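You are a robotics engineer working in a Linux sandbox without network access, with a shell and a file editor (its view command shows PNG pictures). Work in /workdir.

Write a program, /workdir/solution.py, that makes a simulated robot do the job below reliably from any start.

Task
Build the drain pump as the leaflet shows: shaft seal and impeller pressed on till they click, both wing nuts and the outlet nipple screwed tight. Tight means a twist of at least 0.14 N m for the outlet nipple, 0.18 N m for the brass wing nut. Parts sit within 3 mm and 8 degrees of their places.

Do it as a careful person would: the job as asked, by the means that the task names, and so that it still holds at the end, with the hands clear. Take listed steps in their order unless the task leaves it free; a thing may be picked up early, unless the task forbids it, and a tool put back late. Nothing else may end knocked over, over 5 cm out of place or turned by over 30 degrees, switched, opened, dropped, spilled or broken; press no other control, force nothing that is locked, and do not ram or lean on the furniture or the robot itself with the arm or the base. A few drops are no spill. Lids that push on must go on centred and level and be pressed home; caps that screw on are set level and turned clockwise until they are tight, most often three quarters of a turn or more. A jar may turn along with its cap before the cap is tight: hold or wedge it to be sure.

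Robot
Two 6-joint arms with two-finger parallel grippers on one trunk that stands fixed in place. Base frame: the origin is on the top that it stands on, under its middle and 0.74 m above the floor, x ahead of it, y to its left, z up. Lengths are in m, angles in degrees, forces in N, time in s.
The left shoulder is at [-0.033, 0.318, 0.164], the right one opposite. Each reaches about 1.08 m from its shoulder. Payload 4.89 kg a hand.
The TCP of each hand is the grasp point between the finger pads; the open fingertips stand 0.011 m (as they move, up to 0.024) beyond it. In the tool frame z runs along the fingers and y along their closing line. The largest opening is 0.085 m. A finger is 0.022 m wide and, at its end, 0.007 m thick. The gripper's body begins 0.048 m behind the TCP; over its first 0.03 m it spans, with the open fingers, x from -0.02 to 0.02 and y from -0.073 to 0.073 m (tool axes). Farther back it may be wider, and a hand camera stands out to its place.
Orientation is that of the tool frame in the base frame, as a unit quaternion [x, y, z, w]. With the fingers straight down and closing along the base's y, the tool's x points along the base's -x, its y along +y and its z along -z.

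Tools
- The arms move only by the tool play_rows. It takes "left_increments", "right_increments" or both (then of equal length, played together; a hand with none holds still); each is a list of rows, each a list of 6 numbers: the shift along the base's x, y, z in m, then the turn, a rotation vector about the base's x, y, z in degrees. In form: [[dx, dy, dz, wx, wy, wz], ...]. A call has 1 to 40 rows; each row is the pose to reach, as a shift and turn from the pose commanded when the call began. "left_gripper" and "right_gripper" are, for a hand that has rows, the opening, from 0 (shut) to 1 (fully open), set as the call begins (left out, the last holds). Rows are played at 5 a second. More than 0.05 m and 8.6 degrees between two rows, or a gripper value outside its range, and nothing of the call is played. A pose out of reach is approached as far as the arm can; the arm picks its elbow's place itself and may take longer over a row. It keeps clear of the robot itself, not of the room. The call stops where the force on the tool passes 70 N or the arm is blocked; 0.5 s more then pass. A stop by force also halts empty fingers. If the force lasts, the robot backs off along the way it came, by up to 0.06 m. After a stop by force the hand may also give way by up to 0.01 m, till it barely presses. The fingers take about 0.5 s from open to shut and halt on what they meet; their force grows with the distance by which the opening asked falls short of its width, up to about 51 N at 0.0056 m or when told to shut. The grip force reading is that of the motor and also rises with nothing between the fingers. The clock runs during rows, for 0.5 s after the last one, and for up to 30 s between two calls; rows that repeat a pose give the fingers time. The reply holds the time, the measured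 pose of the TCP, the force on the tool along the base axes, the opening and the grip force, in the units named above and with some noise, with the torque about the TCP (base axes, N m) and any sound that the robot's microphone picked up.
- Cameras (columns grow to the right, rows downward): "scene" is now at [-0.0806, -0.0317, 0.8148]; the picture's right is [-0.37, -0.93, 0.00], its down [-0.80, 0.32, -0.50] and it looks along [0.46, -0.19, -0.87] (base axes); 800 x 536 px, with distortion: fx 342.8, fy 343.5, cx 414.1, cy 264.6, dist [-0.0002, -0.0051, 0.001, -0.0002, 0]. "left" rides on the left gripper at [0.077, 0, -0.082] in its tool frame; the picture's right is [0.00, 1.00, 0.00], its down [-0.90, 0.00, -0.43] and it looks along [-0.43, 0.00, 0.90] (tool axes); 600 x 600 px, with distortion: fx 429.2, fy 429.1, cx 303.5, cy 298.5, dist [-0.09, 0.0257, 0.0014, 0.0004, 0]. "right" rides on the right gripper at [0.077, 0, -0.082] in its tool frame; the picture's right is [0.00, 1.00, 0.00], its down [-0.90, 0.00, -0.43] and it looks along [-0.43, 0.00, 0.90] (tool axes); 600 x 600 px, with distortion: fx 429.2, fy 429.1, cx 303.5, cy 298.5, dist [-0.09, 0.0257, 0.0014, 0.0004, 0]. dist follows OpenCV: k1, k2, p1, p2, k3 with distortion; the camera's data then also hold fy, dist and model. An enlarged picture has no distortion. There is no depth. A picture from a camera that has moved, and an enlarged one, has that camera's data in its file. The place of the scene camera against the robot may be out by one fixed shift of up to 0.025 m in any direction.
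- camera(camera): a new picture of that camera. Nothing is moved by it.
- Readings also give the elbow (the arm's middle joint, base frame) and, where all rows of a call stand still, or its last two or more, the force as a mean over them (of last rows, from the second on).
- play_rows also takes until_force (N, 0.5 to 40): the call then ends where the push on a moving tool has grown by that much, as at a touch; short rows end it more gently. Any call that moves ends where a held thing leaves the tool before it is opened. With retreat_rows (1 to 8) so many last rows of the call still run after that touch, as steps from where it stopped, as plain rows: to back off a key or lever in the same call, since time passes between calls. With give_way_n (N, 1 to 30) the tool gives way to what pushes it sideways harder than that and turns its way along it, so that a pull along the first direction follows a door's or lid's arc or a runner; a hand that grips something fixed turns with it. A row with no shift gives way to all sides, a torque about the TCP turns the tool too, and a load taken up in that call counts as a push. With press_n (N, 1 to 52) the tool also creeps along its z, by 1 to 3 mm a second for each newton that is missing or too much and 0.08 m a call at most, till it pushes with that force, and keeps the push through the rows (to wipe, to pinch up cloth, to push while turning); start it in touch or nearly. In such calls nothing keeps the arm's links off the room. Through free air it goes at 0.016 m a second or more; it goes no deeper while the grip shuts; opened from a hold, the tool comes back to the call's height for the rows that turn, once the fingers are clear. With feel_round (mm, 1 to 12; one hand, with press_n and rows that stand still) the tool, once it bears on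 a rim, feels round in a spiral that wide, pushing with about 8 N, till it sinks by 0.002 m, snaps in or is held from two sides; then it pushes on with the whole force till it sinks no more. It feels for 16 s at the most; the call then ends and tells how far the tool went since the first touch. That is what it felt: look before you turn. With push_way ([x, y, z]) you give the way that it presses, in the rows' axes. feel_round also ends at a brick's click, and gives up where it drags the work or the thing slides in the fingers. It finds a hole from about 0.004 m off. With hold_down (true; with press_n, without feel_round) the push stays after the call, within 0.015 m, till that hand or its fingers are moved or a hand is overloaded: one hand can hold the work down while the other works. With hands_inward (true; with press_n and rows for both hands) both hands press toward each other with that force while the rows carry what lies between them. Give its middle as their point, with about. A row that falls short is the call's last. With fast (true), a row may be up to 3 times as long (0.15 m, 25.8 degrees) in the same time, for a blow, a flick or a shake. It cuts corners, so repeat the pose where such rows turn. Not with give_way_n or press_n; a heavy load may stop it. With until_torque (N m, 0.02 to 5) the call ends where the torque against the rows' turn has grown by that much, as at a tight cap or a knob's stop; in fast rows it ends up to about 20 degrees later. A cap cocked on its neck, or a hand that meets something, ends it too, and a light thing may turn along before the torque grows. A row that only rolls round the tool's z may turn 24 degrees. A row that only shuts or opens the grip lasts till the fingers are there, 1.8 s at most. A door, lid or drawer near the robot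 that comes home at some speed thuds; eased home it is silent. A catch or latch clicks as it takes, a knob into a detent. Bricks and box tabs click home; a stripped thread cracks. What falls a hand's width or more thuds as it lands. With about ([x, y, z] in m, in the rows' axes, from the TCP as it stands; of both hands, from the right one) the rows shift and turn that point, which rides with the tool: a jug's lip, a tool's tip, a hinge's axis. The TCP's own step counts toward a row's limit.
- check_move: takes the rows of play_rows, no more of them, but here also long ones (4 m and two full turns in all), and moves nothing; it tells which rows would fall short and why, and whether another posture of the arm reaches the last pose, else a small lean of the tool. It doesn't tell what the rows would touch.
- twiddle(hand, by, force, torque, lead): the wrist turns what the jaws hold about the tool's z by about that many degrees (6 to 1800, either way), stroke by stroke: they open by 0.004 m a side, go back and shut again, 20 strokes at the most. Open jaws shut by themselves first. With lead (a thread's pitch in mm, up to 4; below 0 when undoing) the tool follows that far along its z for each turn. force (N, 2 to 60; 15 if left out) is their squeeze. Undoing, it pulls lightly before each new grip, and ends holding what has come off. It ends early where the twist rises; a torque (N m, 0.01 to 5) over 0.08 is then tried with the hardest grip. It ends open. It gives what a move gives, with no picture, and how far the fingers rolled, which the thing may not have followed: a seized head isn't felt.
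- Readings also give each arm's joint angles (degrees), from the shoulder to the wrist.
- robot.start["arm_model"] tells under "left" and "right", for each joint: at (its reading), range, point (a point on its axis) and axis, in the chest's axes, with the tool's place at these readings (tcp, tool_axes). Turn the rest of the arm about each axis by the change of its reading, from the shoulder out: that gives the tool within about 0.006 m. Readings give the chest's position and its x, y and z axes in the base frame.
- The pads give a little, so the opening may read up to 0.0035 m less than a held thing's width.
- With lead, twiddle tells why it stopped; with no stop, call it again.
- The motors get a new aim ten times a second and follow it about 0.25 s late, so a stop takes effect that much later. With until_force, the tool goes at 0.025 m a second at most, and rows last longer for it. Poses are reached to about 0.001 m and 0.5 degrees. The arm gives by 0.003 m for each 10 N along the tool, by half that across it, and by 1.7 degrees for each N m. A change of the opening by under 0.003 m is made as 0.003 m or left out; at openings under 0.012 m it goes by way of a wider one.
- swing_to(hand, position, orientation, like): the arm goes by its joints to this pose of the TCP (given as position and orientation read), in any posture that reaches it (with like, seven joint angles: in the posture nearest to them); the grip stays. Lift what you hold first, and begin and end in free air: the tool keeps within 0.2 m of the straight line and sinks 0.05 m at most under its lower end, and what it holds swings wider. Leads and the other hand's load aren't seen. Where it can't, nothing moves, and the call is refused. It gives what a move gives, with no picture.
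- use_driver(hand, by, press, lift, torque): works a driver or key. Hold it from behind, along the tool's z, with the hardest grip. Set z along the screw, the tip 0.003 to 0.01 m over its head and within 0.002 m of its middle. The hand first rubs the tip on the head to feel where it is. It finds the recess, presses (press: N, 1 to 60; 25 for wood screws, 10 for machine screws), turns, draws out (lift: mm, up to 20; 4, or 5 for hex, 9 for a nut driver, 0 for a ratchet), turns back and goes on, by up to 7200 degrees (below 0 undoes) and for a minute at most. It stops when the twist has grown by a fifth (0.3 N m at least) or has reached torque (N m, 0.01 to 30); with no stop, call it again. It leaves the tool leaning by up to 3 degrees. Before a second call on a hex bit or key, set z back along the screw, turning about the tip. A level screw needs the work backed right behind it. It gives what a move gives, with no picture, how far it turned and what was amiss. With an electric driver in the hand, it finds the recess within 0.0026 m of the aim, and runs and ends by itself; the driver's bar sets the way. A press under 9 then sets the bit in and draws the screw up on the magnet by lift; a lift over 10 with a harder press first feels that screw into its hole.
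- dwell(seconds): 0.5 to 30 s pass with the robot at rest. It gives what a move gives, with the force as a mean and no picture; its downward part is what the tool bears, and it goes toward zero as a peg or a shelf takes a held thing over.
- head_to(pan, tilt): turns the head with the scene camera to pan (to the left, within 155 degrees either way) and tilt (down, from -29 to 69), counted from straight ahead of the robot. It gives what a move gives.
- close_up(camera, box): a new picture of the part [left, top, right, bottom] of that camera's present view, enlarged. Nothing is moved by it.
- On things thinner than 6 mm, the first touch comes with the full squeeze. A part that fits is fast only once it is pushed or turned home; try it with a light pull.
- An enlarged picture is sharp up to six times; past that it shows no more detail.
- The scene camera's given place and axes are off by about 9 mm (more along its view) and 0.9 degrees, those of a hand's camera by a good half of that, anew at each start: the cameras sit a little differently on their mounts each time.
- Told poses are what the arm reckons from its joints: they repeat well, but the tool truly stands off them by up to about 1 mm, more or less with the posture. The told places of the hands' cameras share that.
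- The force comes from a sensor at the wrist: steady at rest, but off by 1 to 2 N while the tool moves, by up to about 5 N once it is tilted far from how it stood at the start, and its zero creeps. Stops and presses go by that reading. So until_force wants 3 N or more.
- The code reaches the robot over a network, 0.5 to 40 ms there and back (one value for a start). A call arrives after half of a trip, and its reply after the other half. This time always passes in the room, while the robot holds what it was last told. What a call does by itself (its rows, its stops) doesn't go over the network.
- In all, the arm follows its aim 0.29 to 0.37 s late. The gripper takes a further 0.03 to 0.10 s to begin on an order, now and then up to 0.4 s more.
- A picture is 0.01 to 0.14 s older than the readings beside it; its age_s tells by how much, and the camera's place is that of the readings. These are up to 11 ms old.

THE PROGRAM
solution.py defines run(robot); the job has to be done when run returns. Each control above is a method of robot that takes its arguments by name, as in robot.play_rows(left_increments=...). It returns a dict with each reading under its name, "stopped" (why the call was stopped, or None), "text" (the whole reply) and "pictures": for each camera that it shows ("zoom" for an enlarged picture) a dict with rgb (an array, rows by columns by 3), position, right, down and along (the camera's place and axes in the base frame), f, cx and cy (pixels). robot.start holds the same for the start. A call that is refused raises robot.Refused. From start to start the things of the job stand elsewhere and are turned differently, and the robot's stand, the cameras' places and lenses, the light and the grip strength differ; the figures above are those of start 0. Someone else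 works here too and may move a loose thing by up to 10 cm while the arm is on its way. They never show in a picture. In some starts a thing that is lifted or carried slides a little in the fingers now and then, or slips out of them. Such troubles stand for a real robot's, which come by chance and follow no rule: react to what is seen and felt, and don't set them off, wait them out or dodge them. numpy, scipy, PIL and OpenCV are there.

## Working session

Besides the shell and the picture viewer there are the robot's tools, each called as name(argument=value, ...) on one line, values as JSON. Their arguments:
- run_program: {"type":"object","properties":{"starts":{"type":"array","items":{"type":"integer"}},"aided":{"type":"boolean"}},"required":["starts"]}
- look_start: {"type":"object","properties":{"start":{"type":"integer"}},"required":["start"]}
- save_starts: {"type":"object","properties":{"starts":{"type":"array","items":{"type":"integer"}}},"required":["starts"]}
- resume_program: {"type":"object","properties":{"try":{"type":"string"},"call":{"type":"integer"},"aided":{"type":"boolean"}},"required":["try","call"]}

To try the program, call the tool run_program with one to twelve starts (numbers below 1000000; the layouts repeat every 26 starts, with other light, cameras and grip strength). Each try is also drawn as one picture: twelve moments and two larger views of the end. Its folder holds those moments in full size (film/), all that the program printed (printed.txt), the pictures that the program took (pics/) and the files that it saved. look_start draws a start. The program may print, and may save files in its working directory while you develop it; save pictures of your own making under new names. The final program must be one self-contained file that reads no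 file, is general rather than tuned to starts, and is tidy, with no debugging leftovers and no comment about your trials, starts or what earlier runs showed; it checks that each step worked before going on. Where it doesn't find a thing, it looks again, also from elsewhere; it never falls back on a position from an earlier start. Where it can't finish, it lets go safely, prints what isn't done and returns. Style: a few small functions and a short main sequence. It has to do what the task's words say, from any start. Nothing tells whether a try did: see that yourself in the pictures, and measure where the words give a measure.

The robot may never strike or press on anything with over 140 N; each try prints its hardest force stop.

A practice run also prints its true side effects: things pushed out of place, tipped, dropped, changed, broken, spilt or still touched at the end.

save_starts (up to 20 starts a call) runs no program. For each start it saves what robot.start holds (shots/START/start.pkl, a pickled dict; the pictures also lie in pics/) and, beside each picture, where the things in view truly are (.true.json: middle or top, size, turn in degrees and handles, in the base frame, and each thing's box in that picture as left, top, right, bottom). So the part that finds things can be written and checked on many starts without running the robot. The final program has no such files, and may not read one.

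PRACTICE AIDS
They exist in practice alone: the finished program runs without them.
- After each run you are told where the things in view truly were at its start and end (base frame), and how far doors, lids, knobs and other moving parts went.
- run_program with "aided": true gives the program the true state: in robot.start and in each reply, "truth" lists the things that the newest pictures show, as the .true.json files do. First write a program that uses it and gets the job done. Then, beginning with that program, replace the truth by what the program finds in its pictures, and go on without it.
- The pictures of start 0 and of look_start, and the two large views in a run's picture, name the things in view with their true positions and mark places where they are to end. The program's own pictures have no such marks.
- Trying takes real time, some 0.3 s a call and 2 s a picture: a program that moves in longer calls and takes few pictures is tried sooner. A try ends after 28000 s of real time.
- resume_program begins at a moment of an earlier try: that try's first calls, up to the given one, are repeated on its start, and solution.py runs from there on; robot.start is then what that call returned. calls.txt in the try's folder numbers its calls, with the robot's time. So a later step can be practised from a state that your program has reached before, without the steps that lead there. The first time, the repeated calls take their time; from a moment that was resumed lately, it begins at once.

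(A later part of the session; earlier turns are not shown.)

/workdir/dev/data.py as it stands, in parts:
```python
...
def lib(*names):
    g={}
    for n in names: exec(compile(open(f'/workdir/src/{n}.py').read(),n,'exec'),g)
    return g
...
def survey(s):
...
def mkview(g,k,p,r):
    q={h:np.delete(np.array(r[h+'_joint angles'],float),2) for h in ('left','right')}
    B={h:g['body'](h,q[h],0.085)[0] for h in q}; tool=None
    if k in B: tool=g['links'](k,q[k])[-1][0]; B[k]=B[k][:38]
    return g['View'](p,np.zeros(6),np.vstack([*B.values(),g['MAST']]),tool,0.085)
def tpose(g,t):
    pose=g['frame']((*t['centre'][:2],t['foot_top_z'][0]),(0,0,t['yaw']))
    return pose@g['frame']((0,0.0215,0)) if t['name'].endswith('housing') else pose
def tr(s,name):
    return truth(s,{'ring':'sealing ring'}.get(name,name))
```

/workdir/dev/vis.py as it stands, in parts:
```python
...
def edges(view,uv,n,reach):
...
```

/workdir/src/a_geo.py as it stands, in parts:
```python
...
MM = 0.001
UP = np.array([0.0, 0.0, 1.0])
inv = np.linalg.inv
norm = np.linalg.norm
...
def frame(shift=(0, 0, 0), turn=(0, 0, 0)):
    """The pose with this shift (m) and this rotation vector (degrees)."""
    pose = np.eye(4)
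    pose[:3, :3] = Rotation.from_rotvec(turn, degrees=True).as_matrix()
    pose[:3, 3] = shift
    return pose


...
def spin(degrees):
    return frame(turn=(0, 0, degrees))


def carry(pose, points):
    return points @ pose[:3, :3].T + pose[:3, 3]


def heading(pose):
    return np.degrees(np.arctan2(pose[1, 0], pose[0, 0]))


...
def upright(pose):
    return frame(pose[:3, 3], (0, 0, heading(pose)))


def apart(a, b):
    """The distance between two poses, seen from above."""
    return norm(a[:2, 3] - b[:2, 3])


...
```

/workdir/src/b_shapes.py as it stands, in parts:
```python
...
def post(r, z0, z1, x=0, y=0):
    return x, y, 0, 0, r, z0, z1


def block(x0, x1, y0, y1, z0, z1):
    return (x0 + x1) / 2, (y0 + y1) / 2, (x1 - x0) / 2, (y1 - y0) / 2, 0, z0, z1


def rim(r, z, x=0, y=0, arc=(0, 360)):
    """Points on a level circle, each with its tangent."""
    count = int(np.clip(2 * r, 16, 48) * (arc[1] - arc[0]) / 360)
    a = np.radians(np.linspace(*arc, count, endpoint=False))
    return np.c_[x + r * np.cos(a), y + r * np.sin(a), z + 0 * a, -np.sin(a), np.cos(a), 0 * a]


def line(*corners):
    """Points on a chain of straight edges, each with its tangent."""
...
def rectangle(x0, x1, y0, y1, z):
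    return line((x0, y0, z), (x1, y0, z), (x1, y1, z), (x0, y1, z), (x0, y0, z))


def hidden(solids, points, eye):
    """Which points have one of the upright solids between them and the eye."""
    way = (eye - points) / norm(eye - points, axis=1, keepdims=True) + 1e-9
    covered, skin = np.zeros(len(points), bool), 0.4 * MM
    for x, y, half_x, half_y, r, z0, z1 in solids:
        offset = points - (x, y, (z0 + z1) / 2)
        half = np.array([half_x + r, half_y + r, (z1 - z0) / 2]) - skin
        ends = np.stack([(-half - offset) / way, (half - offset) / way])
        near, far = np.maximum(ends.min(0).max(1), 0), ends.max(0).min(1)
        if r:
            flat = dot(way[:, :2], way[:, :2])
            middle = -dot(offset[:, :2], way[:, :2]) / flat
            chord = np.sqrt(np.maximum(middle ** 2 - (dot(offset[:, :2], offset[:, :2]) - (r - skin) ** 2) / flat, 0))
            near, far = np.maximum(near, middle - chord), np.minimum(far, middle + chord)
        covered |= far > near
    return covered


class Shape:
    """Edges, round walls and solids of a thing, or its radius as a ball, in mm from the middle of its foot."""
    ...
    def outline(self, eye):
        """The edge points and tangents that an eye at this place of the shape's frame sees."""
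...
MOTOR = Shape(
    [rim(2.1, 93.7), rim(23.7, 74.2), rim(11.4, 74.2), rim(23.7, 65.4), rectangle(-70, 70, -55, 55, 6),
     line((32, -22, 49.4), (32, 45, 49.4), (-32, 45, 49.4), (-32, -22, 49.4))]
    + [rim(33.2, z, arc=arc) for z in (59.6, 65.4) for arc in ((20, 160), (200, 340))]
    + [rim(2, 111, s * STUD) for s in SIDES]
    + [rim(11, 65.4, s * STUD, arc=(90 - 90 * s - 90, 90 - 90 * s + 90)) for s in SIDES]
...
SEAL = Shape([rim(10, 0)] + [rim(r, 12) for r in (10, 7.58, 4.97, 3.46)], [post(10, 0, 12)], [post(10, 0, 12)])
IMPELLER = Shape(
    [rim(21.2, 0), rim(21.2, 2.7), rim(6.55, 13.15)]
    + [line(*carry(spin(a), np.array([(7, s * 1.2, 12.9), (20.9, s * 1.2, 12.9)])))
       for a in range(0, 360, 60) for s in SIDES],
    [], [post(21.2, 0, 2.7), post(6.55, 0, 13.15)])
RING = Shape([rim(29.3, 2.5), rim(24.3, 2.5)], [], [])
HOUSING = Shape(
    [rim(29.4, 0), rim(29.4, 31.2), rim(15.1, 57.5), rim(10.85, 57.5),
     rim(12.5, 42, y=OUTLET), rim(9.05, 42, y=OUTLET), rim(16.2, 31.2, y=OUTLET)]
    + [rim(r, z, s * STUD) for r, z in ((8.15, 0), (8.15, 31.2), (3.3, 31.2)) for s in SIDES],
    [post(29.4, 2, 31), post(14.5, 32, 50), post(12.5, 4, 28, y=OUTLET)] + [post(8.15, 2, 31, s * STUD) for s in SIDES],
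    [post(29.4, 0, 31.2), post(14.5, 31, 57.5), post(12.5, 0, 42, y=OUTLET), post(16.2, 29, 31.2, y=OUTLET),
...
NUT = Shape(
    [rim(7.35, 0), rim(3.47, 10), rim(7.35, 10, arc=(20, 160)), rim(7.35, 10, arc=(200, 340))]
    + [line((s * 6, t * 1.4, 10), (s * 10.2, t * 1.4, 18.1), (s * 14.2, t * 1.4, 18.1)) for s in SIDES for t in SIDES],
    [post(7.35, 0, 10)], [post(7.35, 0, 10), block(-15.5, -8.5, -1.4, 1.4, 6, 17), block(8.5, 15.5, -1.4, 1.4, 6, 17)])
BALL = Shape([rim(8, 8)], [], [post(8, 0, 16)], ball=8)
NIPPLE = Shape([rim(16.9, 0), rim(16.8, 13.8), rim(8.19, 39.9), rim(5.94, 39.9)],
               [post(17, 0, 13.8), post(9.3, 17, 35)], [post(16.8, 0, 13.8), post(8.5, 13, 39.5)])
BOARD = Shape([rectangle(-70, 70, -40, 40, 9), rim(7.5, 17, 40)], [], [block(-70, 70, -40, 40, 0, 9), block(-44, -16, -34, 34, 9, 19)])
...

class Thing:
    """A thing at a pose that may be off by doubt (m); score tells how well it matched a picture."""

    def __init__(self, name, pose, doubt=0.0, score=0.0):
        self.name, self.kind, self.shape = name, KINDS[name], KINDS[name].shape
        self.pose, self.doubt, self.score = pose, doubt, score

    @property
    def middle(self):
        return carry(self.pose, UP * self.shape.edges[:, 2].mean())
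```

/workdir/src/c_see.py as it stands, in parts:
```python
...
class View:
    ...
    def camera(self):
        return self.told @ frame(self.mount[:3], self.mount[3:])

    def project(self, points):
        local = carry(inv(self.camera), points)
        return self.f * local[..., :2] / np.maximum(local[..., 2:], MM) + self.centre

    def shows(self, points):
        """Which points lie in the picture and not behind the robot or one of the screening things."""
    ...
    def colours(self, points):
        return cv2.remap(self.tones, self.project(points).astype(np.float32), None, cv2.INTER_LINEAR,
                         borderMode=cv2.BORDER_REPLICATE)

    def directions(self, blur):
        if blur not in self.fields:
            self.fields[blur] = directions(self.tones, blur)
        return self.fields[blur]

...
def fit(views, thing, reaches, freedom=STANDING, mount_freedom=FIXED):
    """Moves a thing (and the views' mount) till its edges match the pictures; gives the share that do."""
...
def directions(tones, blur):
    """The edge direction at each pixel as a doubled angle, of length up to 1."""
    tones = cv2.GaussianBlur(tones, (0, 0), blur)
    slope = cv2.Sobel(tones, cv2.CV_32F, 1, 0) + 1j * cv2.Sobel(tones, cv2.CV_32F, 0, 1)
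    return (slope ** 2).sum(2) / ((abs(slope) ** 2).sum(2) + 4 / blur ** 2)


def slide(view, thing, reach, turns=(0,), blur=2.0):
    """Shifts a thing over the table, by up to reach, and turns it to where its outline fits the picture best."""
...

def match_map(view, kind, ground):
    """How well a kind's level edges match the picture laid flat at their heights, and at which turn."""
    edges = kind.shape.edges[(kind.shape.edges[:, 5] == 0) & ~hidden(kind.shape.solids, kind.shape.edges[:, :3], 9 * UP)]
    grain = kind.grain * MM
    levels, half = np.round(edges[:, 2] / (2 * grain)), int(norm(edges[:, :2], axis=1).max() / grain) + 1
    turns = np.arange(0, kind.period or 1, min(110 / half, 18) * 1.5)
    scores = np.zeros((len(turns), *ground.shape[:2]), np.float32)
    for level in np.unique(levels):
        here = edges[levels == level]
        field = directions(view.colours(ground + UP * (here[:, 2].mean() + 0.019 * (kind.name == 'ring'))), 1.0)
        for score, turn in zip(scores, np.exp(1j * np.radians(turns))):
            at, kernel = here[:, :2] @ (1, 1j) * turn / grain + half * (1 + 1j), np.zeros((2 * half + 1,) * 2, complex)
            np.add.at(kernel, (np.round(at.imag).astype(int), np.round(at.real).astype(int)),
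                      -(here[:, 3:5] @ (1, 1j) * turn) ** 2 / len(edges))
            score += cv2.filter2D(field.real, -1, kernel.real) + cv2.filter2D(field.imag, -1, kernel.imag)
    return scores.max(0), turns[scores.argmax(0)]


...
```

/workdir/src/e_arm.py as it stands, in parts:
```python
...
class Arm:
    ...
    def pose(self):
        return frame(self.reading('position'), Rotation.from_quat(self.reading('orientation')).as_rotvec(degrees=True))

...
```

```bash
cd /workdir && python3 - <<'EOF'
s=open('/workdir/src/c_see.py').read()
s=s[:s.index('def match_map(')]+'''def circle_map(view, kind, ground):
    """How well the circles round a kind's axis match the picture, for each place on a grid of the table."""
    score = 0
    for radius, height in kind.circles:
        field = directions(view.colours(ground + UP * (height * MM + kind.floor)), 0.9)
        span = np.arange(-int(radius / kind.grain) - 1, int(radius / kind.grain) + 2)
        offset = span + 1j * span[:, None]
        weight = np.maximum(1 - abs(abs(offset) - radius / kind.grain), 0)
        kernel = weight / weight.sum() * np.exp(2j * np.angle(offset))
        score += cv2.filter2D(field.real, -1, kernel.real) + cv2.filter2D(field.imag, -1, kernel.imag)
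    return score / len(kind.circles)


def tone(view, thing, radius, height):
    """The usual logarithms of red, green and blue on a circle round a thing's axis."""
    return 2 * np.log(np.median(view.colours(carry(thing.pose, rim(radius, height)[None, :, :3] * MM))[0], 0))


def tinted(view, thing):
    """Whether the picture has the thing's colour at its place."""
    tint = -np.diff(tone(view, thing, *thing.kind.skin))
    low, high = np.reshape(thing.kind.tint, (2, 2)).T
    return ((low < tint) & (tint < high)).all()


def match(view, thing, reach):
    """Fits a thing that lies within reach, at any turn, and scores it."""
    kind = thing.kind
    size = norm(kind.shape.edges[:, :2], axis=1).max()
    pixel = norm(thing.middle - view.camera[:3, 3]) / view.f
    slide(view, thing, reach, np.arange(0, kind.period or 1, min(np.degrees(2 * kind.grain * MM / size) * 1.5, 15)),
          blur=max(round(kind.grain * MM / pixel), 1.5))
    thing.share = fit([view], thing, np.array([2, 1.4, 1, 1]) * kind.grain)
    thing.score = slide(view, thing, 0, blur=1.5)


def sightings(view, kind, area):
    """The things of a kind that a picture seems to show within an area of the table (two corners)."""
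    ground = np.dstack(np.meshgrid(*(np.arange(low, high, kind.grain * MM) for low, high in np.transpose(area)), [0]))
    scores = circle_map(view, kind, ground)
    peaks = (scores == cv2.dilate(scores, np.ones((7, 7)))) & (scores > 0.2)
    order = np.argsort(-scores[peaks])[:150]
    things = [Thing(kind.name, frame(place + UP * kind.floor), score=s) for place, s in zip(ground[peaks][order], scores[peaks][order])]
    shown = view.shows(np.reshape([thing.middle for thing in things], (-1, 3)))
    things = list(itertools.islice((t for t in itertools.compress(things, shown) if tinted(view, t)), 2 + kind.count))
    for thing in things:
        thing.map = thing.score
        match(view, thing, 2 * kind.grain * MM)
    return things


def leaflet_in(view):
    """The leaflet where the picture is lightest within its outline, against what lies round it."""
    places = np.array(list(itertools.product(np.arange(-0.7, 0.9, 0.02), np.arange(-0.8, 0.8, 0.02), [0])))[:, None]
    border = rectangle(-1, 1, -1, 1, 0)
    border = np.vstack([border[:, :2] + k * border[:, 4:2:-1] * (1, -1) for k in (-0.1, 0.1)])
    panel = np.array([on_panel(210 * u, 148.5 * (1 + v)) for u, v in border]) * MM
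    light = cv2.blur(cv2.dilate(view.tones.min(2), np.ones((3, 3))), (3, 3))
    best = Thing('leaflet', frame())
    for turn in range(0, 360, 6):
        pixels = view.project(places + carry(spin(turn), panel)).astype(np.float32)
        inner, outer = np.split(cv2.remap(light, pixels, None, cv2.INTER_NEAREST, borderValue=np.nan), 2, 1)
        scores = np.nan_to_num(np.clip(inner - outer, -2, 2)).mean(1) / 2
        if scores.max() > best.score:
            best = Thing('leaflet', frame(places[scores.argmax(), 0], turn * UP), score=scores.max())
    best.map = best.score
    best.share = fit([view], best, (20, 15, 10, 7, 5, 5), (0.03, 0.03, 0.02, 0, 0, 10))
    best.score = slide(view, best, 0, blur=1.5)
    return best
'''
open('/workdir/src/c_see.py','w').write(s)
s=open('/workdir/src/b_shapes.py').read()
a=s.index('BOARD = '); b=s.index('class Thing:')
s=s[:a]+'''BOARD = Shape([rectangle(-110, 30, -40, 40, 9), rim(7.5, 17), rim(4, 17)], [],
              [block(-110, 30, -40, 40, 0, 9), block(-86, -54, -34, 34, 9, 19), post(7.5, 9, 17)])
LEAFLET = Shape(
    [line(on_panel(-x, b), on_panel(x, b)) for x, b in ((210, 0), (203, 94), (203, 182), (203, 268), (210, 297))]
    + [line(on_panel(x, a), on_panel(x, b))
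       for x, a, b in ((-210, 0, 297), (-101, 94, 268), (0, 7, 268), (101, 94, 268), (210, 0, 297))],
    [], [block(-210, 210, on_panel(0, b + 33)[1] - 1, 47 if b else 97, 0.89 * b, 0.89 * (b + 33)) for b in range(0, 297, 33)])


class Kind(NamedTuple):
    """period: the turn that leaves it as it was (0: round). circles: radius and height (mm) of edges round its axis.
    skin: such a circle on it, where the logarithms of red over green and green over blue lie within tint.
    grain: the pixel (mm) of the search for it. floor: the height at which it usually stands."""
    name: str
    shape: Shape
    period: int
    circles: tuple
    skin: tuple
    tint: tuple
    grain: float
    floor: float = 0.0
    count: int = 1


GREY = (-0.25, 0.25, -0.25, 0.25)
KINDS = {kind.name: kind for kind in (
    Kind('leaflet', LEAFLET, 360, (), (), GREY, 6),
    Kind('board', BOARD, 360, ((7.5, 17), (4, 17)), (20, 9), (0.05, 0.5, 0.1, 0.8), 1.5),
    Kind('motor', MOTOR, 360, ((11.4, 74), (23.7, 74), (33.2, 63)), (18, 74), GREY, 2),
    Kind('housing', HOUSING, 360, ((10.9, 57), (15.1, 57), (29.4, 31)), (24, 31), GREY, 2),
    Kind('impeller', IMPELLER, 60, ((21.2, 2),), (14, 5), (-1.5, -0.15, -1.5, -0.15), 2),
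    Kind('ring', RING, 0, ((24.3, 2.5), (29.3, 2.5)), (26.8, 4), (0.4, 2, -0.3, 0.5), 2, floor=0.019),
    Kind('nipple', NIPPLE, 0, ((5.9, 40), (16.8, 10)), (13, 14), GREY, 1.5),
    Kind('ball', BALL, 0, ((8, 8),), (3, 8), (0.3, 1.5, 0.4, 2.5), 2),
    Kind('seal', SEAL, 0, ((4.5, 12), (7.6, 12), (10.3, 9)), (7, 12), GREY, 1.2),
    Kind('nut', NUT, 180, ((3.5, 10), (7.5, 8)), (7, 8), (-0.05, 0.45, 0.2, 1.8), 1.5, count=2))}


'''+s[b:]
s=s.replace('''def hidden(''','''def on_panel(x, up):
    """A point of the leaflet's slanted sheet."""
    return x, 0.47 * up - 95, 0.89 * up


def hidden(''')
open('/workdir/src/b_shapes.py','w').write(s)
s=open('/workdir/dev/data.py').read()
s=s.replace("    return pose@g['frame']((0,0.0215,0)) if t['name'].endswith('housing') else pose","    return pose@g['frame']({'housing':(0,0.0215,0),'board':(.04,0,0)}.get(t['name'].split()[-1],(0,0,0)))")
open('/workdir/dev/data.py','w').write(s)
EOF
cat > dev/det.py <<'EOF'
from data import *
import time,collections
cv2.setNumThreads(1)
g=lib('a_geo','b_shapes','c_see','d_kin'); globals().update(g)
R=[]; T=collections.Counter()
G=np.array(list(itertools.product(np.arange(-.3,.9,.03),np.arange(-.95,.5,.03),[0])))
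def crop(v,f):
    u=v.project(f.middle); h=int(1.7*norm(f.shape.edges[:,:2],axis=1).max()*v.f/norm(v.camera[:3,3]-f.middle))+4
    return cv2.resize(cv2.getRectSubPix(v.rgb,(2*min(h,400),)*2,tuple(map(float,u))),(72,72))
for s in map(int,sys.argv[2:]):
    for i,(k,p,r) in enumerate(survey(s)):
        v=mkview(g,k,p,r)
        if i==0:
            t0=time.time(); leaf=leaflet_in(v); T['leaflet']+=time.time()-t0
            P=[tpose(g,t) for t in tr(s,'leaflet')]
            print(s,'leaflet %.2f %.2f %.2f'%(leaf.map,leaf.share,leaf.score),(leaf.pose[:3,3]).round(3),round(heading(leaf.pose)),[(p[:2,3],round(heading(p))) for p in P])
            continue
        lf=copy.copy(leaf)
        if k!='zoom':
            lf.pose=upright(lf.pose); lf.pose[2,3]=0
            if len(v.outline(lf)[0])>30: sc=slide(v,lf,.05,(-3,0,3),blur=4); sh=fit([v],lf,(8,6,4,4)); print('     hand',i,'%.2f %.2f'%(sc,sh),lf.pose[:3,3].round(3),round(heading(lf.pose)),len(v.outline(lf)[0]))
        v.screens=[lf]
        seen=G[v.shows(G)&(norm(G-v.camera[:3,3],axis=1)<1.7*v.camera[2,3])]
        if len(seen)<20: continue
        area=np.array([seen.min(0)[:2]-.03,seen.max(0)[:2]+.03])
        for name,kind in list(KINDS.items())[1:]:
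            t0=time.time(); F=sightings(v,kind,area); T[name]+=time.time()-t0
            P=[tpose(g,t) for t in tr(s,name)]
            for f in F:
                d=min([apart(f.pose,p) for p in P] or [9]); 
                vis=len(v.outline(f)[0])/max(len(f.shape.outline((inv(f.pose)@v.camera)[:3,3])[0]),1)
                dy=min([abs((heading(f.pose)-heading(p)+kind.period/2)%kind.period-kind.period/2) for p in P] or [0]) if kind.period else 0
                R.append((s,i,k,name,d,dy,f.map,f.share,f.score,vis,f.pose,crop(v,f),[[tone(v,f,rr,z) for rr in np.arange(1,45.)] for z in (0,f.kind.circles[0][1])]))
            for p_ in P:
                th=Thing(name,p_); vis=v.shows(carry(p_,th.shape.edges[:,:3])).mean()
                R.append((s,i,k,name,-1,0,0,0,0,vis,p_,crop(v,th) if vis>.5 else None))
            good=[f for f in F if f.score>.38 and f.share>.55 and min([apart(f.pose,p) for p in P] or [0])<.06]
            if name in('motor','housing','nipple','impeller') and good: v.screens.append(max(good,key=lambda f:f.score))
print({k:round(t) for k,t in T.items()}); pickle.dump(R,open(f'/workdir/v/det{sys.argv[1]}.pkl','wb'))
EOF
cat > dev/ev.py <<'EOF'
import pickle,glob,numpy as np,collections,cv2
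R=sum([pickle.load(open(f,'rb')) for f in glob.glob('/workdir/v/det?.pkl')],[]); rows=[]
def tile(r):
    im=r[11].copy(); cv2.putText(im,'%.0f %.0f'%(r[7]*100,r[8]*100),(1,10),0,.38,(255,0,255)); cv2.putText(im,'%d.%d'%r[:2],(1,69),0,.35,(0,255,0)); return im
pad=lambda T,n:np.hstack((T+[np.zeros((72,72,3),np.uint8)]*n)[:n])
ok=lambda r:0<=r[4]<(.055 if r[2] in('zoom','scene') else .025) and r[5]<20
for name in dict.fromkeys(r[3] for r in R):
    X=[r for r in R if r[3]==name and not (name in('leaflet','board') and not any(q[0]==r[0] and q[3]==name and q[4]<0 for q in R))]
    best={}
    for r in X:
        if ok(r): 
            k=(r[0],r[1],round(r[10][0,3]/.04) if name=='nut' else 0)
            if k not in best or r[8]>best[k][8]: best[k]=r
    T=np.array([r[6:10] for r in best.values()]); F=sorted([r for r in X if r[4]>=0 and not ok(r)],key=lambda r:-r[8]*r[7]*r[9])
    miss=[r for r in X if r[4]<0 and r[9]>.8 and not any(k[:2]==r[:2] for k in best)]
    print(name,'true',len(T),'map',np.percentile(T[:,0],[0,10,50]).round(2),'share',np.percentile(T[:,1],[0,10,50]).round(2),'score',np.percentile(T[:,2],[0,10,50]).round(2),'miss',len(miss))
    rows+=[np.hstack([pad([tile(r) for r in sorted(best.values(),key=lambda r:r[7]*r[8])],15),pad([],1),pad([tile(r) for r in miss],9)]),pad([tile(r) for r in F],25)]
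cv2.imwrite('/workdir/v/a.png',np.vstack(rows)[...,::-1])
EOF
cd dev && export OMP_NUM_THREADS=1 OPENBLAS_NUM_THREADS=1 && time (python3 det.py a 3 11 4 0 1 5 12 > ../v/a.txt & python3 det.py b 8 13 23 10 15 19 25 17 >../v/b.txt; wait); cat ../v/a.txt ../v/b.txt; python3 ev.py
```

```text
3 leaflet 0.73 0.41 0.19 [ 0.422 -0.108  0.001] -53 [(array([ 0.408, -0.092]), -42)]
     hand 9 0.33 0.37 [ 0.417 -0.092  0.   ] -50 123
     hand 10 0.29 0.39 [ 0.426 -0.085  0.   ] -50 124
11 leaflet 0.64 0.49 0.25 [ 0.38   0.038 -0.002] -59 [(array([0.323, 0.046]), -51)]
     hand 5 0.52 0.53 [0.339 0.043 0.   ] -55 86
     hand 6 0.39 0.34 [0.403 0.074 0.   ] -57 49
     hand 9 0.46 0.36 [0.335 0.049 0.   ] -58 52
     hand 10 0.38 0.66 [0.331 0.05  0.   ] -53 82
4 leaflet 0.56 0.14 0.14 [-0.108 -0.531  0.001] -132 []
0 leaflet 0.75 0.45 0.25 [ 0.44  -0.043  0.   ] -50 [(array([ 0.411, -0.038]), -43)]
     hand 9 0.34 0.55 [ 0.421 -0.036  0.   ] -45 116
     hand 10 0.41 0.56 [ 0.415 -0.04   0.   ] -45 130
1 leaflet 0.75 0.41 0.26 [ 0.521 -0.108  0.001] -52 [(array([ 0.477, -0.11 ]), -44)]
     hand 5 0.69 0.85 [ 0.477 -0.111  0.   ] -44 33
     hand 9 0.46 0.52 [ 0.526 -0.144  0.   ] -51 95
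     hand 10 0.29 0.20 [ 0.537 -0.118  0.   ] -52 63
5 leaflet 0.71 0.45 0.28 [ 0.558 -0.179 -0.002] -44 [(array([ 0.517, -0.182]), -40)]
     hand 5 0.62 0.91 [ 0.524 -0.178  0.   ] -40 66
     hand 9 0.45 0.47 [ 0.506 -0.175  0.   ] -41 135
     hand 10 0.53 0.73 [ 0.52  -0.178  0.   ] -40 100
12 leaflet 0.73 0.48 0.11 [ 0.584 -0.12   0.   ] -57 [(array([ 0.5  , -0.123]), -48)]
     hand 5 0.46 0.41 [ 0.543 -0.165  0.   ] -52 65
     hand 9 0.29 0.33 [ 0.541 -0.114  0.   ] -60 129
     hand 10 0.28 0.40 [ 0.55  -0.171  0.   ] -56 82
{'leaflet': 4, 'board': 27, 'motor': 65, 'housing': 56, 'impeller': 4, 'ring': 5, 'nipple': 11, 'ball': 3, 'seal': 21, 'nut': 13}
8 leaflet 0.74 0.59 0.46 [ 0.505 -0.064 -0.002] -46 [(array([ 0.466, -0.087]), -43)]
     hand 5 0.54 0.41 [ 0.477 -0.082  0.   ] -47 75
     hand 6 0.54 0.54 [ 0.474 -0.081  0.   ] -44 115
     hand 7 0.54 0.70 [ 0.471 -0.085  0.   ] -43 88
     hand 8 0.65 0.39 [ 0.484 -0.074  0.   ] -43 46
     hand 9 0.37 0.65 [ 0.469 -0.081  0.   ] -43 138
     hand 10 0.42 0.38 [ 0.476 -0.092  0.   ] -44 113
13 leaflet 0.67 0.36 0.04 [ 0.501 -0.061  0.001] -42 [(array([ 0.408, -0.031]), -48)]
     hand 9 0.27 0.38 [ 0.484 -0.056  0.   ] -43 129
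     hand 10 0.29 0.41 [ 0.469 -0.091  0.   ] -45 117
23 leaflet 0.70 0.49 0.32 [ 0.528 -0.101  0.003] -48 [(array([ 0.503, -0.102]), -42)]
     hand 5 0.74 0.59 [ 0.512 -0.109  0.   ] -42 37
     hand 9 0.44 0.60 [ 0.507 -0.095  0.   ] -43 123
     hand 10 0.47 0.66 [ 0.5   -0.097  0.   ] -44 124
10 leaflet 0.66 0.14 0.17 [-0.073 -0.465  0.001] -156 []
15 leaflet 0.76 0.45 0.00 [ 0.173 -0.512  0.   ] -133 [(array([ 0.465, -0.145]), -43)]
19 leaflet 0.83 0.44 0.19 [ 0.489 -0.1   -0.   ] -169 [(array([ 0.52 , -0.159]), -41)]
     hand 9 0.21 0.21 [ 0.46  -0.112  0.   ] -167 130
     hand 10 0.29 0.34 [ 0.457 -0.111  0.   ] -170 94
25 leaflet 0.82 0.67 0.52 [ 0.482 -0.11   0.006] -45 [(array([ 0.478, -0.103]), -43)]
     hand 5 0.54 0.60 [ 0.473 -0.101  0.   ] -44 74
     hand 9 0.49 0.52 [ 0.448 -0.074  0.   ] -47 76
17 leaflet 0.73 0.39 0.11 [ 0.461 -0.1   -0.001] -173 [(array([ 0.467, -0.111]), -42)]
     hand 9 0.23 0.25 [ 0.482 -0.12   0.   ] -168 121
     hand 10 0.20 0.26 [ 0.492 -0.148  0.   ] -172 109
{'leaflet': 4, 'board': 32, 'motor': 77, 'housing': 65, 'impeller': 4, 'ring': 6, 'nipple': 12, 'ball': 3, 'seal': 23, 'nut': 15}
board true 29 map [0.59 0.63 0.66] share [0.48 0.51 0.64] score [0.65 0.66 0.74] miss 0
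motor true 47 map [0.24 0.38 0.51] share [0.35 0.63 0.81] score [0.16 0.47 0.59] miss 0
housing true 54 map [0.41 0.65 0.76] share [0.61 0.69 0.82] score [0.34 0.57 0.65] miss 3
impeller true 55 map [0.26 0.41 0.59] share [0.17 0.74 0.83] score [0.09 0.45 0.56] miss 2
ring true 51 map [0.43 0.52 0.69] share [0.55 0.58 0.81] score [0.51 0.68 0.74] miss 0
nipple true 49 map [0.4  0.56 0.64] share [0.27 0.63 0.75] score [0.24 0.44 0.49] miss 2
ball true 52 map [0.45 0.75 0.86] share [0.69 0.81 1.  ] score [0.   0.76 0.89] miss 0
seal true 52 map [0.37 0.57 0.79] share [0.46 0.56 0.77] score [0.24 0.51 0.64] miss 4
nut true 80 map [0.44 0.56 0.67] share [0.59 0.72 0.79] score [0.15 0.36 0.49] miss 17
real	4m23.578s
user	7m58.154s
sys	0m4.674s
```

View /workdir/v/a.png

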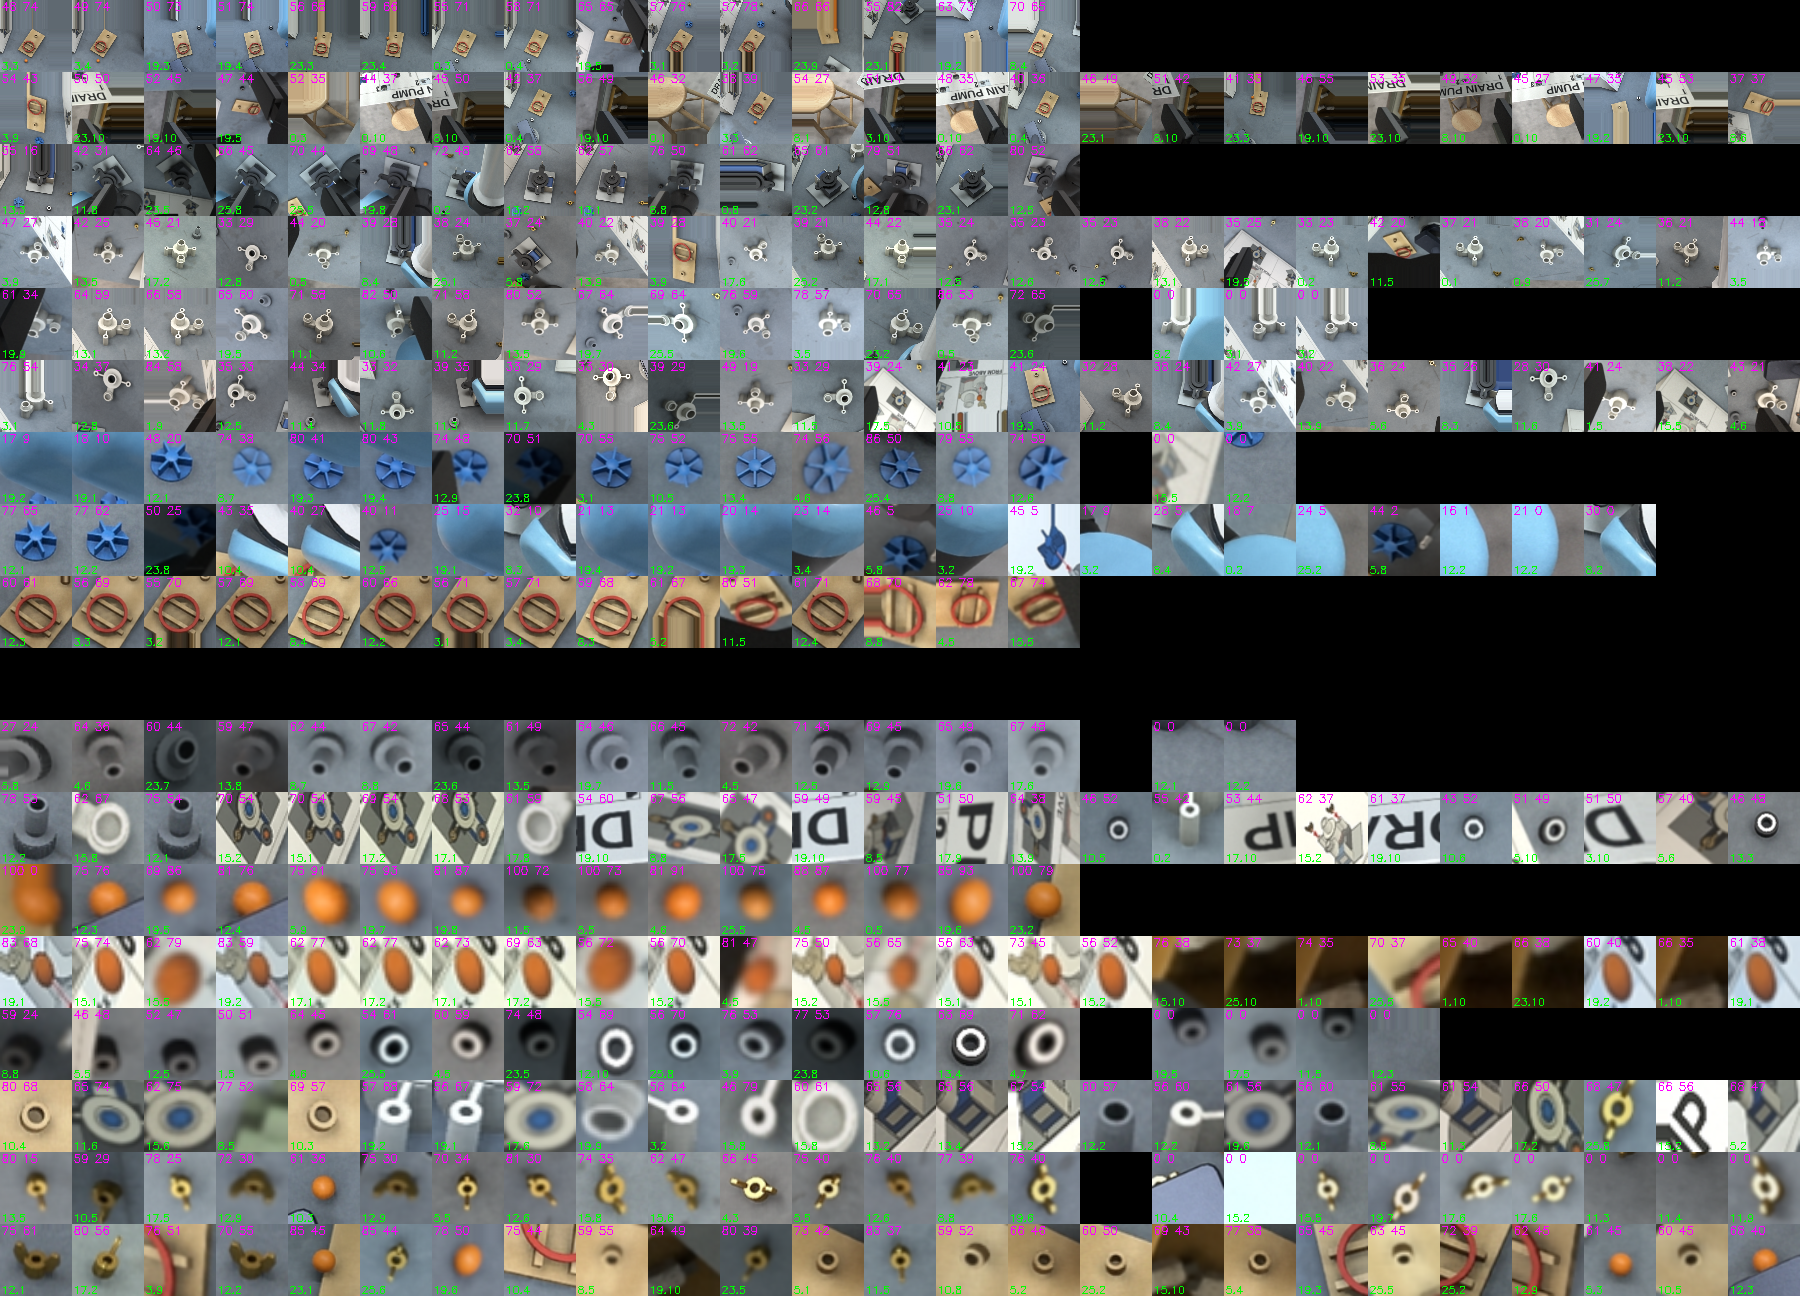

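```bash
cd /workdir && python3 - <<'EOF'
s=open('/workdir/src/c_see.py').read()
s=s[:s.index('def tone(')]+'''def print_map(view, turn, ground):
    """How well the leaflet's print matches the picture, for each place on a grid of the table, at one turn."""
    light = view.tones.min(2)
    light = np.clip(cv2.GaussianBlur(light, (0, 0), 2) - cv2.GaussianBlur(light, (0, 0), 14), -2, 2)
    match = power = 0
    for row, pattern in enumerate(PRINT - PRINT.mean()):
        pixels = view.project(carry(spin(turn), ground + np.array(on_panel(0, 15 * row + 7)) * MM))
        seen = cv2.remap(light, pixels.astype(np.float32), None, cv2.INTER_LINEAR)
        match += cv2.filter2D(seen, -1, pattern[None])
        power += cv2.filter2D(seen ** 2, -1, 1 + 0 * pattern[None])
    return match / np.sqrt(PRINT.size * PRINT.var() * (power + 0.3 * PRINT.size))


def leaflet_in(view):
    ground = np.dstack(np.meshgrid(np.arange(-0.9, 0.9, 0.015), np.arange(-0.9, 0.9, 0.015), [0]))
    turns = np.arange(0, 360, 5)
    scores = np.array([print_map(view, turn, ground) for turn in turns])
    turn, *place = np.unravel_index(scores.argmax(), scores.shape)
    best = Thing('leaflet', spin(turns[turn]) @ frame(ground[tuple(place)]), score=scores.max())
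    best.map = best.score
    best.share = fit([view], best, (10, 8, 6, 4, 4), (0.02, 0.02, 0.02, 0, 0, 5))
    return best


def tinted(view, thing):
    """Whether the picture has the thing's colour at its place."""
    radius, height = thing.kind.skin
    spots = np.array([rim(8, 0)[:, :3] * part * radius / 8 + height * UP for part in (0.8, 1, 1.2)]) * MM
    tints = -2 * np.diff(np.log(view.colours(carry(thing.pose, spots))))
    low, high = np.reshape(thing.kind.tint, (2, 2)).T
    return ((low < tints) & (tints < high)).all(2).mean() > (0.8 if thing.kind.tint is GREY else 0.25)


def match(view, thing, reach):
    """Fits a thing that lies within reach, at any turn, and scores it."""
    kind = thing.kind
    size = norm(kind.shape.edges[:, :2], axis=1).max()
    pixel = norm(thing.middle - view.camera[:3, 3]) / view.f
    slide(view, thing, reach, np.arange(0, kind.period or 1, min(np.degrees(4 * kind.grain * MM / size), 12)),
          blur=max(round(kind.grain * MM / pixel), 1.5))
    thing.share = fit([view], thing, np.array([2, 1.4, 1, 1]) * kind.grain)
    thing.score = slide(view, thing, 0, blur=1.5)


def sightings(view, kind, area):
    """The things of a kind that a picture seems to show within an area of the table (two corners)."""
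    ground = np.dstack(np.meshgrid(*(np.arange(low, high, kind.grain * MM) for low, high in np.transpose(area)), [0]))
    scores = circle_map(view, kind, ground)
    peaks = (scores == cv2.dilate(scores, np.ones((9, 9)))) & (scores > 0.3)
    order = np.argsort(-scores[peaks])[:150]
    things = [Thing(kind.name, frame(place + UP * kind.floor), score=s) for place, s in zip(ground[peaks][order], scores[peaks][order])]
    shown = view.shows(np.reshape([thing.middle for thing in things], (-1, 3)))
    things = list(itertools.islice((t for t in itertools.compress(things, shown) if tinted(view, t)), 2 + kind.count))
    for thing in things:
        thing.map = thing.score
        match(view, thing, 2 * kind.grain * MM)
    return things
'''
open('/workdir/src/c_see.py','w').write(s)
s=open('/workdir/src/b_shapes.py').read()
s=s.replace('''

class Kind(''','''PRINT = np.array([[mark == '.' for mark in row] for row in reversed((
    '............................',
    '.############...............',
    '............#......#......#.',
    '............................',
    '.................##.........',
    '...##.....#......##.....#...',
    '..####..............#..###..',
    '...##...#####..####.........',
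    '.....#......#......#......#.',
    '............................',
    '...#......#.....#.......#...',
    '..###.....##.....##....##...',
    '..###....###....###....###..',
    '............................',
    '......#.......####..........',
    '......###..........#####....',
    '......###..........#####....',
    '.....#####.........#####....',
    '......###............#......',
    '............................'))], np.float32)


class Kind(''')
s=s.replace("""    Kind('seal', SEAL, 0, ((4.5, 12), (7.6, 12), (10.3, 9)), (7, 12), GREY, 1.2),
    Kind('nut', NUT, 180, ((3.5, 10), (7.5, 8)), (7, 8), (-0.05, 0.45, 0.2, 1.8), 1.5, count=2))}""",
"""    Kind('nut', NUT, 180, ((3.5, 10), (7.5, 8)), (7, 8), (-0.05, 0.45, 0.2, 1.8), 1.5, count=2),
    Kind('seal', SEAL, 0, ((4.5, 12), (7.6, 12), (10.3, 9)), (7, 12), GREY, 1.2))}""")
open('/workdir/src/b_shapes.py','w').write(s)
EOF
cat > dev/lf2.py <<'EOF'
from data import *
import time
cv2.setNumThreads(1)
g=lib('a_geo','b_shapes','c_see','d_kin'); globals().update(g)
acc=[]
for s in map(int,sys.argv[2:]):
    P=[tpose(g,t) for t in tr(s,'leaflet')]; out=''
    for i,(k,p,r) in enumerate(survey(s)):
        if i not in (0,5,9,10): continue
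        v=mkview(g,k,p,r); t0=time.time(); f=leaflet_in(v)
        vis=v.shows(carry(P[0],LEAFLET.edges[:,:3])).mean() if P else -1
        out+=' | v%.1f m%.2f s%.2f '%(vis,f.map,f.share)+('d%.0f y%.0f'%(apart(f.pose,P[0])*1000,heading(f.pose)-heading(P[0])) if P else str(f.pose[:2,3].round(2))+str(round(heading(f.pose))))
        if i==0 and f.share>.55:
            a,b=np.meshgrid(np.arange(-209.5,210),np.arange(299.5,0,-1)); im=v.colours(carry(f.pose,np.stack(on_panel(a,b),-1)*MM)).min(2); acc.append(im/np.percentile(im,75))
    print(s,out,'%.1fs'%(time.time()-t0))
np.save(f'/workdir/v/acc{sys.argv[1]}.npy',acc)
EOF
cd dev && export OMP_NUM_THREADS=1 OPENBLAS_NUM_THREADS=1 && time (python3 lf2.py a 3 11 4 0 1 5 12 > ../v/a.txt & python3 lf2.py b 8 13 23 10 15 19 25 17 >../v/b.txt; wait); cat ../v/a.txt ../v/b.txt; python3 -c "
import numpy as np,cv2
A=np.median(np.concatenate([np.load('../v/acca.npy'),np.load('../v/accb.npy')]),0); B=cv2.resize(A,(28,20),interpolation=cv2.INTER_AREA)
print('\n'.join(''.join('#' if x<.88 else '.' for x in r) for r in B))"
```

```text
3  | v1.0 m0.46 s0.43 d22 y-3 | v0.1 m0.24 s0.20 d878 y187 | v0.9 m0.25 s0.50 d8 y-2 | v0.9 m0.31 s0.62 d7 y-3 2.8s
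11  | v1.0 m0.53 s0.44 d55 y-4 | v0.6 m0.23 s0.47 d182 y-5 | v0.4 m0.21 s0.14 d537 y-14 | v0.6 m0.24 s0.60 d10 y-3 3.0s
4  | v-1.0 m0.27 s0.65 [-0.19  0.1 ]89 | v-1.0 m0.20 s0.41 [-0.08 -0.33]-145 | v-1.0 m0.20 s0.00 [0.41 1.11]110 | v-1.0 m0.23 s0.00 [0.23 1.02]-150 3.1s
0  | v1.0 m0.54 s0.51 d44 y-2 | v0.2 m0.21 s1.00 d8 y1 | v0.8 m0.31 s0.46 d15 y-1 | v0.9 m0.27 s0.45 d14 y-1 3.1s
1  | v1.0 m0.50 s0.45 d52 y-6 | v0.2 m0.28 s0.72 d8 y-0 | v0.7 m0.18 s0.25 d323 y-19 | v0.1 m0.22 s0.13 d537 y199 2.9s
5  | v1.0 m0.48 s0.52 d29 y-0 | v0.5 m0.30 s0.78 d8 y-1 | v1.0 m0.28 s0.56 d13 y-0 | v0.7 m0.21 s0.00 d703 y-110 2.7s
12  | v0.9 m0.45 s0.51 d71 y-3 | v0.4 m0.30 s0.60 d5 y0 | v1.0 m0.35 s0.65 d9 y0 | v0.7 m0.24 s0.69 d10 y-0 2.8s
8  | v1.0 m0.53 s0.53 d46 y-2 | v0.6 m0.29 s0.78 d2 y-1 | v1.0 m0.30 s0.61 d11 y1 | v0.8 m0.35 s0.74 d4 y-1 2.7s
13  | v1.0 m0.44 s0.46 d34 y-3 | v0.2 m0.20 s0.56 d18 y-6 | v0.8 m0.31 s0.65 d7 y-1 | v0.9 m0.33 s0.36 d18 y-2 3.0s
23  | v0.9 m0.54 s0.50 d21 y-4 | v0.2 m0.25 s0.60 d16 y-3 | v0.9 m0.24 s0.69 d10 y-0 | v0.9 m0.20 s0.00 d487 y77 2.9s
10  | v-1.0 m0.24 s0.53 [-0.17  0.11]85 | v-1.0 m0.24 s0.20 [-0.13 -0.19]-170 | v-1.0 m0.23 s0.11 [0.43 0.99]100 | v-1.0 m0.19 s0.09 [0.07 0.68]155 3.0s
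15  | v1.0 m0.52 s0.48 d20 y-2 | v0.6 m0.32 s0.86 d2 y-0 | v0.7 m0.23 s0.19 d329 y-11 | v0.0 m0.20 s0.25 d660 y-33 2.9s
19  | v1.0 m0.46 s0.51 d39 y-2 | v0.5 m0.33 s0.79 d5 y-1 | v0.9 m0.23 s0.44 d218 y-0 | v0.6 m0.21 s0.10 d449 y-100 2.7s
25  | v1.0 m0.55 s0.60 d22 y-1 | v0.5 m0.29 s0.89 d3 y-1 | v0.6 m0.22 s0.08 d424 y-7 | v0.2 m0.19 s0.00 d298 y-122 2.7s
17  | v1.0 m0.54 s0.58 d43 y-1 | v0.5 m0.35 s0.79 d6 y1 | v0.8 m0.28 s0.68 d11 y1 | v0.9 m0.28 s0.66 d7 y-1 3.0s
............................
###########.................
............#...............
......#.....##.....#........
.......................#....
..###....##.....##.....##...
.####..####...........###...
..###...#####.####..........
........#####...#..#........
.....##............##.....#.
..##............#......#....
..##.....##.....##.....##...
..###....##.....##.....##...
..###....##......###...##...
.................###........
.....##...........##.##.....
.....####.........#####.....
.....####.........#####.....
....#####.........#####.....
....######........#####.....
real	1m36.183s
user	2m58.989s
sys	0m0.567s
```

```bash
cd /workdir && for r in 024 022; do echo "#### $r"; awk '/^def extra/{f=1} f' runs/${r}_start7/solution.py | tail -n +3; done; echo; grep -v truth runs/022_start7/printed.txt | tail -42 | cut -c1-170
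```

```text
#### 024
def fake(R,name,x,y,z,yaw): R.robot.truth=[dict(name=name,centre=[x,y,0],foot_top_z=[z],yaw=yaw,tilt=0)]
def heard(R): return [l for l in R.reply['text'].split('\n') if 'heard' in l]
def start(R,motor,t,held,xy,z):
    held=frame(held[:3,3])@frame(turn=(0,0,heading(held)))@frame(turn=(180,0,0))
    goto(R,at(motor,held,z+0.025,roll=-162,xy=xy)); measure(R,motor,0.1,'motor_n',z=0.1,reach=0.003)
    g=at(motor,held,z+0.005,roll=-162,xy=xy); R.settle(g,0.005)
    Z=lambda:'z%.1f'%((R.pose@held)[2,3]*1000)
    R.lift(-0.012,0.001,until_force=5); say(R,Z())
    off=(R.pose@held)[:3,3]-R.pose[:3,3]
    rows=[[0,0,-.002,0,0,0]]+[[0,0,-.002-.0015*i/40,0,0,-8.2*i] for i in range(1,39)]+[[0,0,-.0035,0,0,-8.2*38]]
    R.play(rows,about=list(off*[1,1,0]),until_torque=0.12); say(R,Z())
    R.play([[0,0,.005,0,0,0]]*3); say(R,Z())
    R.play([[0,0,-.002,0,0,0]]*2); t.pose=R.pose@held; R.grip(0.04); R.lift(0.03); 
def down(R,motor,t,xy,tipz,pitch,floor,torque,turns,openw):
    measure(R,motor,0.1,'motor_d',z=0.1,reach=0.003); tell(R,'housing')
    c=motor.pose@frame((*xy,t.pose[2,3])); t.pose=frame(c[:3,3],(0,0,heading(t.pose)))
    gs=[t.pose@rise(tipz+0.024)@spin(a)@DOWN for a in turns]
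    g=min(gs,key=lambda p:np.nan_to_num(joints_for('right',p)[0,5],nan=999)); goto(R,rise(0.03)@g,openw); R.settle(g,0.008); print(R.joints[5])
    held=inv(g)@t.pose; Z=lambda:'z%.1f'%((R.pose@held)[2,3]*1000)
    for k in range(20):
        z0=R.pose[2,3]; left=((R.pose@held)[2,3]-floor)/pitch*360
        if left<45: break
        by=min(180,left); n=int(by/22.6)+1
        rows=[[0]*6]*3+[[0,0,-.004,0,0,0]]+[[0,0,-.004,0,0,-by*i/n] for i in range(1,n+1)]+[[0,0,-pitch*by/360,0,0,-by]]*2
        s=R.play(rows,0,until_torque=0.12); print('  ',Z(),'%.0f'%R.joints[5],R.reading('ft_torque'),R.reading('wrist_force'),'STOP' if s else '',heard(R))
        if s or by<180: break
        dz=R.pose[2,3]-z0+pitch/2
        R.play([[0,0,dz,0,0,0]]*3+[[0,0,dz,0,0,22.5*i] for i in range(1,9)],openw)
    if torque:
        R.lift(-0.005,0.003); o=[]
        while R.joints[5]<160:
            R.play([[0,0,0,0,0,-8]]*4); o.append(float(R.reading('ft_torque')[2]))
            if o[-1]>torque: break
        print('   ramp',o,Z(),heard(R)); R.lift(0.005,0.003)
    t.pose=R.pose@held; R.grip(openw); R.lift(0.04); R.look(); tell(R,t.name); tell(R,'housing')
def run(robot):
    R,L,motor=begin(robot)
    motor.shape=MOTOR.plus(HOUSING,(0,0,.0712)); A,B=(STUD*MM,0),(-STUD*MM,0)
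    fake(R,'nut',.473,-.371,0,158)
    n1,held=pick(R,'nut',0.002,0.0147,radius=0.03,turns=(0,180)); start(R,motor,n1,held,A,0.1086)
    down(R,motor,n1,A,0.002,0.001,0.1028,0,(0,180),0.04)
    fake(R,'nut',.405,-.65,0,130)
    n2,held=pick(R,'nut',0.002,0.0147,radius=0.03,turns=(0,180)); start(R,motor,n2,held,B,0.1086)
    down(R,motor,n2,B,0.002,0.001,0.09,0.15,(0,180),0.04)
    down(R,motor,n1,A,0.002,0.001,0.09,0.3,(0,180),0.04)
    down(R,motor,n2,B,0.002,0.001,0.09,0.3,(0,180),0.04)
    down(R,motor,n1,A,0.002,0.001,0.09,0.3,(0,180),0.04); R.lift(0.003)
#### 022
def run(robot):
    R,L,motor=begin(robot)
    for k in range(30):
        if R.joints[5]>160: R.grip(0.04); R.play([[0,0,0,0,0,22.5*i] for i in range(1,9)]); R.grip(0); say(R,'regrip')
        R.play([[0,0,0,0,0,-5]]+[[0,0,0,0,0,-10]]*3); print('%.0f'%heading(R.pose),R.reading('ft_torque')[2],R.reading('wrist_force'),R.width,[l for l in R.reply['text'].split('\n') if 'heard' in l])
        if k%3==2: R.look(); tell(R,'motor')
        if k==14: R.lift(-0.008,0.002); say(R,'lean on')
    R.grip(0.04); R.lift(0.04); snap(R,motor.pose[:3,3]+UP*0.1,0.09,'n_end'); tell(R,'nut'); tell(R,'motor'); R.lift(0.003)

156 0.09 [3.4 2.7 0.1] 0.0141 []
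146 0.13 [2.8 3.  0.2] 0.0141 []
136 0.13 [ 1.3 -0.5  1. ] 0.0141 []
126 0.16 [ 4.3 -1.6  0.3] 0.0141 []
116 0.18 [ 3.7 -1.8  0.4] 0.0141 []
106 0.19 [ 3.5 -1.8  0.2] 0.0141 []
96 0.22 [5.8 0.1 0. ] 0.0141 []
86 0.22 [ 4.3 -2.8  0.2] 0.0141 []
77 0.24 [ 3.9 -1.2 -0.1] 0.0141 []
66 0.23 [ 3.6 -2.4  0.5] 0.0144 []
56 0.29 [ 3.4 -2.5  0.4] 0.0144 []
46 0.2 [-3.1 -3.1  1.1] 0.0144 []
36 0.24 [-0.2 -1.9  0. ] 0.0144 []
26 0.22 [ 1.2 -2.8  0.4] 0.0144 []
16 0.23 [ 0.5 -0.8  0.6] 0.0144 []
lean on   t=426 (388.4 -384.9 128.0 | 16.1 lean 0.3) w=14.1 g=40 F=[-7.3 -1.6 22.2] T=[-0.08  0.1   0.14]  
6 0.27 [-3.9 -0.5 21.9] 0.0144 []
-3 0.36 [-3.1 -1.2 18.7] 0.0144 []
regrip    t=435 (388.4 -384.1 120.5 | 175.8 lean 0.2) w=0.0 g=31 F=[0.3 0.2 0.4] T=[-0.04  0.06  0.  ]  
166 -0.01 [ 0.2  0.3 -0.1] 0.0 []
156 -0.01 [0.3 0.2 0.6] 0.0 []
146 0.0 [0.  0.3 0.9] 0.0 []
136 -0.01 [0.3 0.2 0.8] 0.0 []
126 -0.01 [0.2 0.4 0. ] 0.0 []
116 0.01 [ 0.3 -0.2  0.2] 0.0 []
106 0.01 [0.4 0.5 0.6] 0.0 []
96 0.0 [0.4 0.3 0.2] 0.0 []
86 0.0 [ 0.7 -0.1  0.6] 0.0 []
76 0.01 [0.4 0.1 0.3] 0.0 []
66 0.0 [0.2 0.1 0.6] 0.0 []
56 0.01 [0.5 0.5 0.4] 0.0 []
46 0.0 [ 0.4 -0.1  0.1] 0.0 []
```

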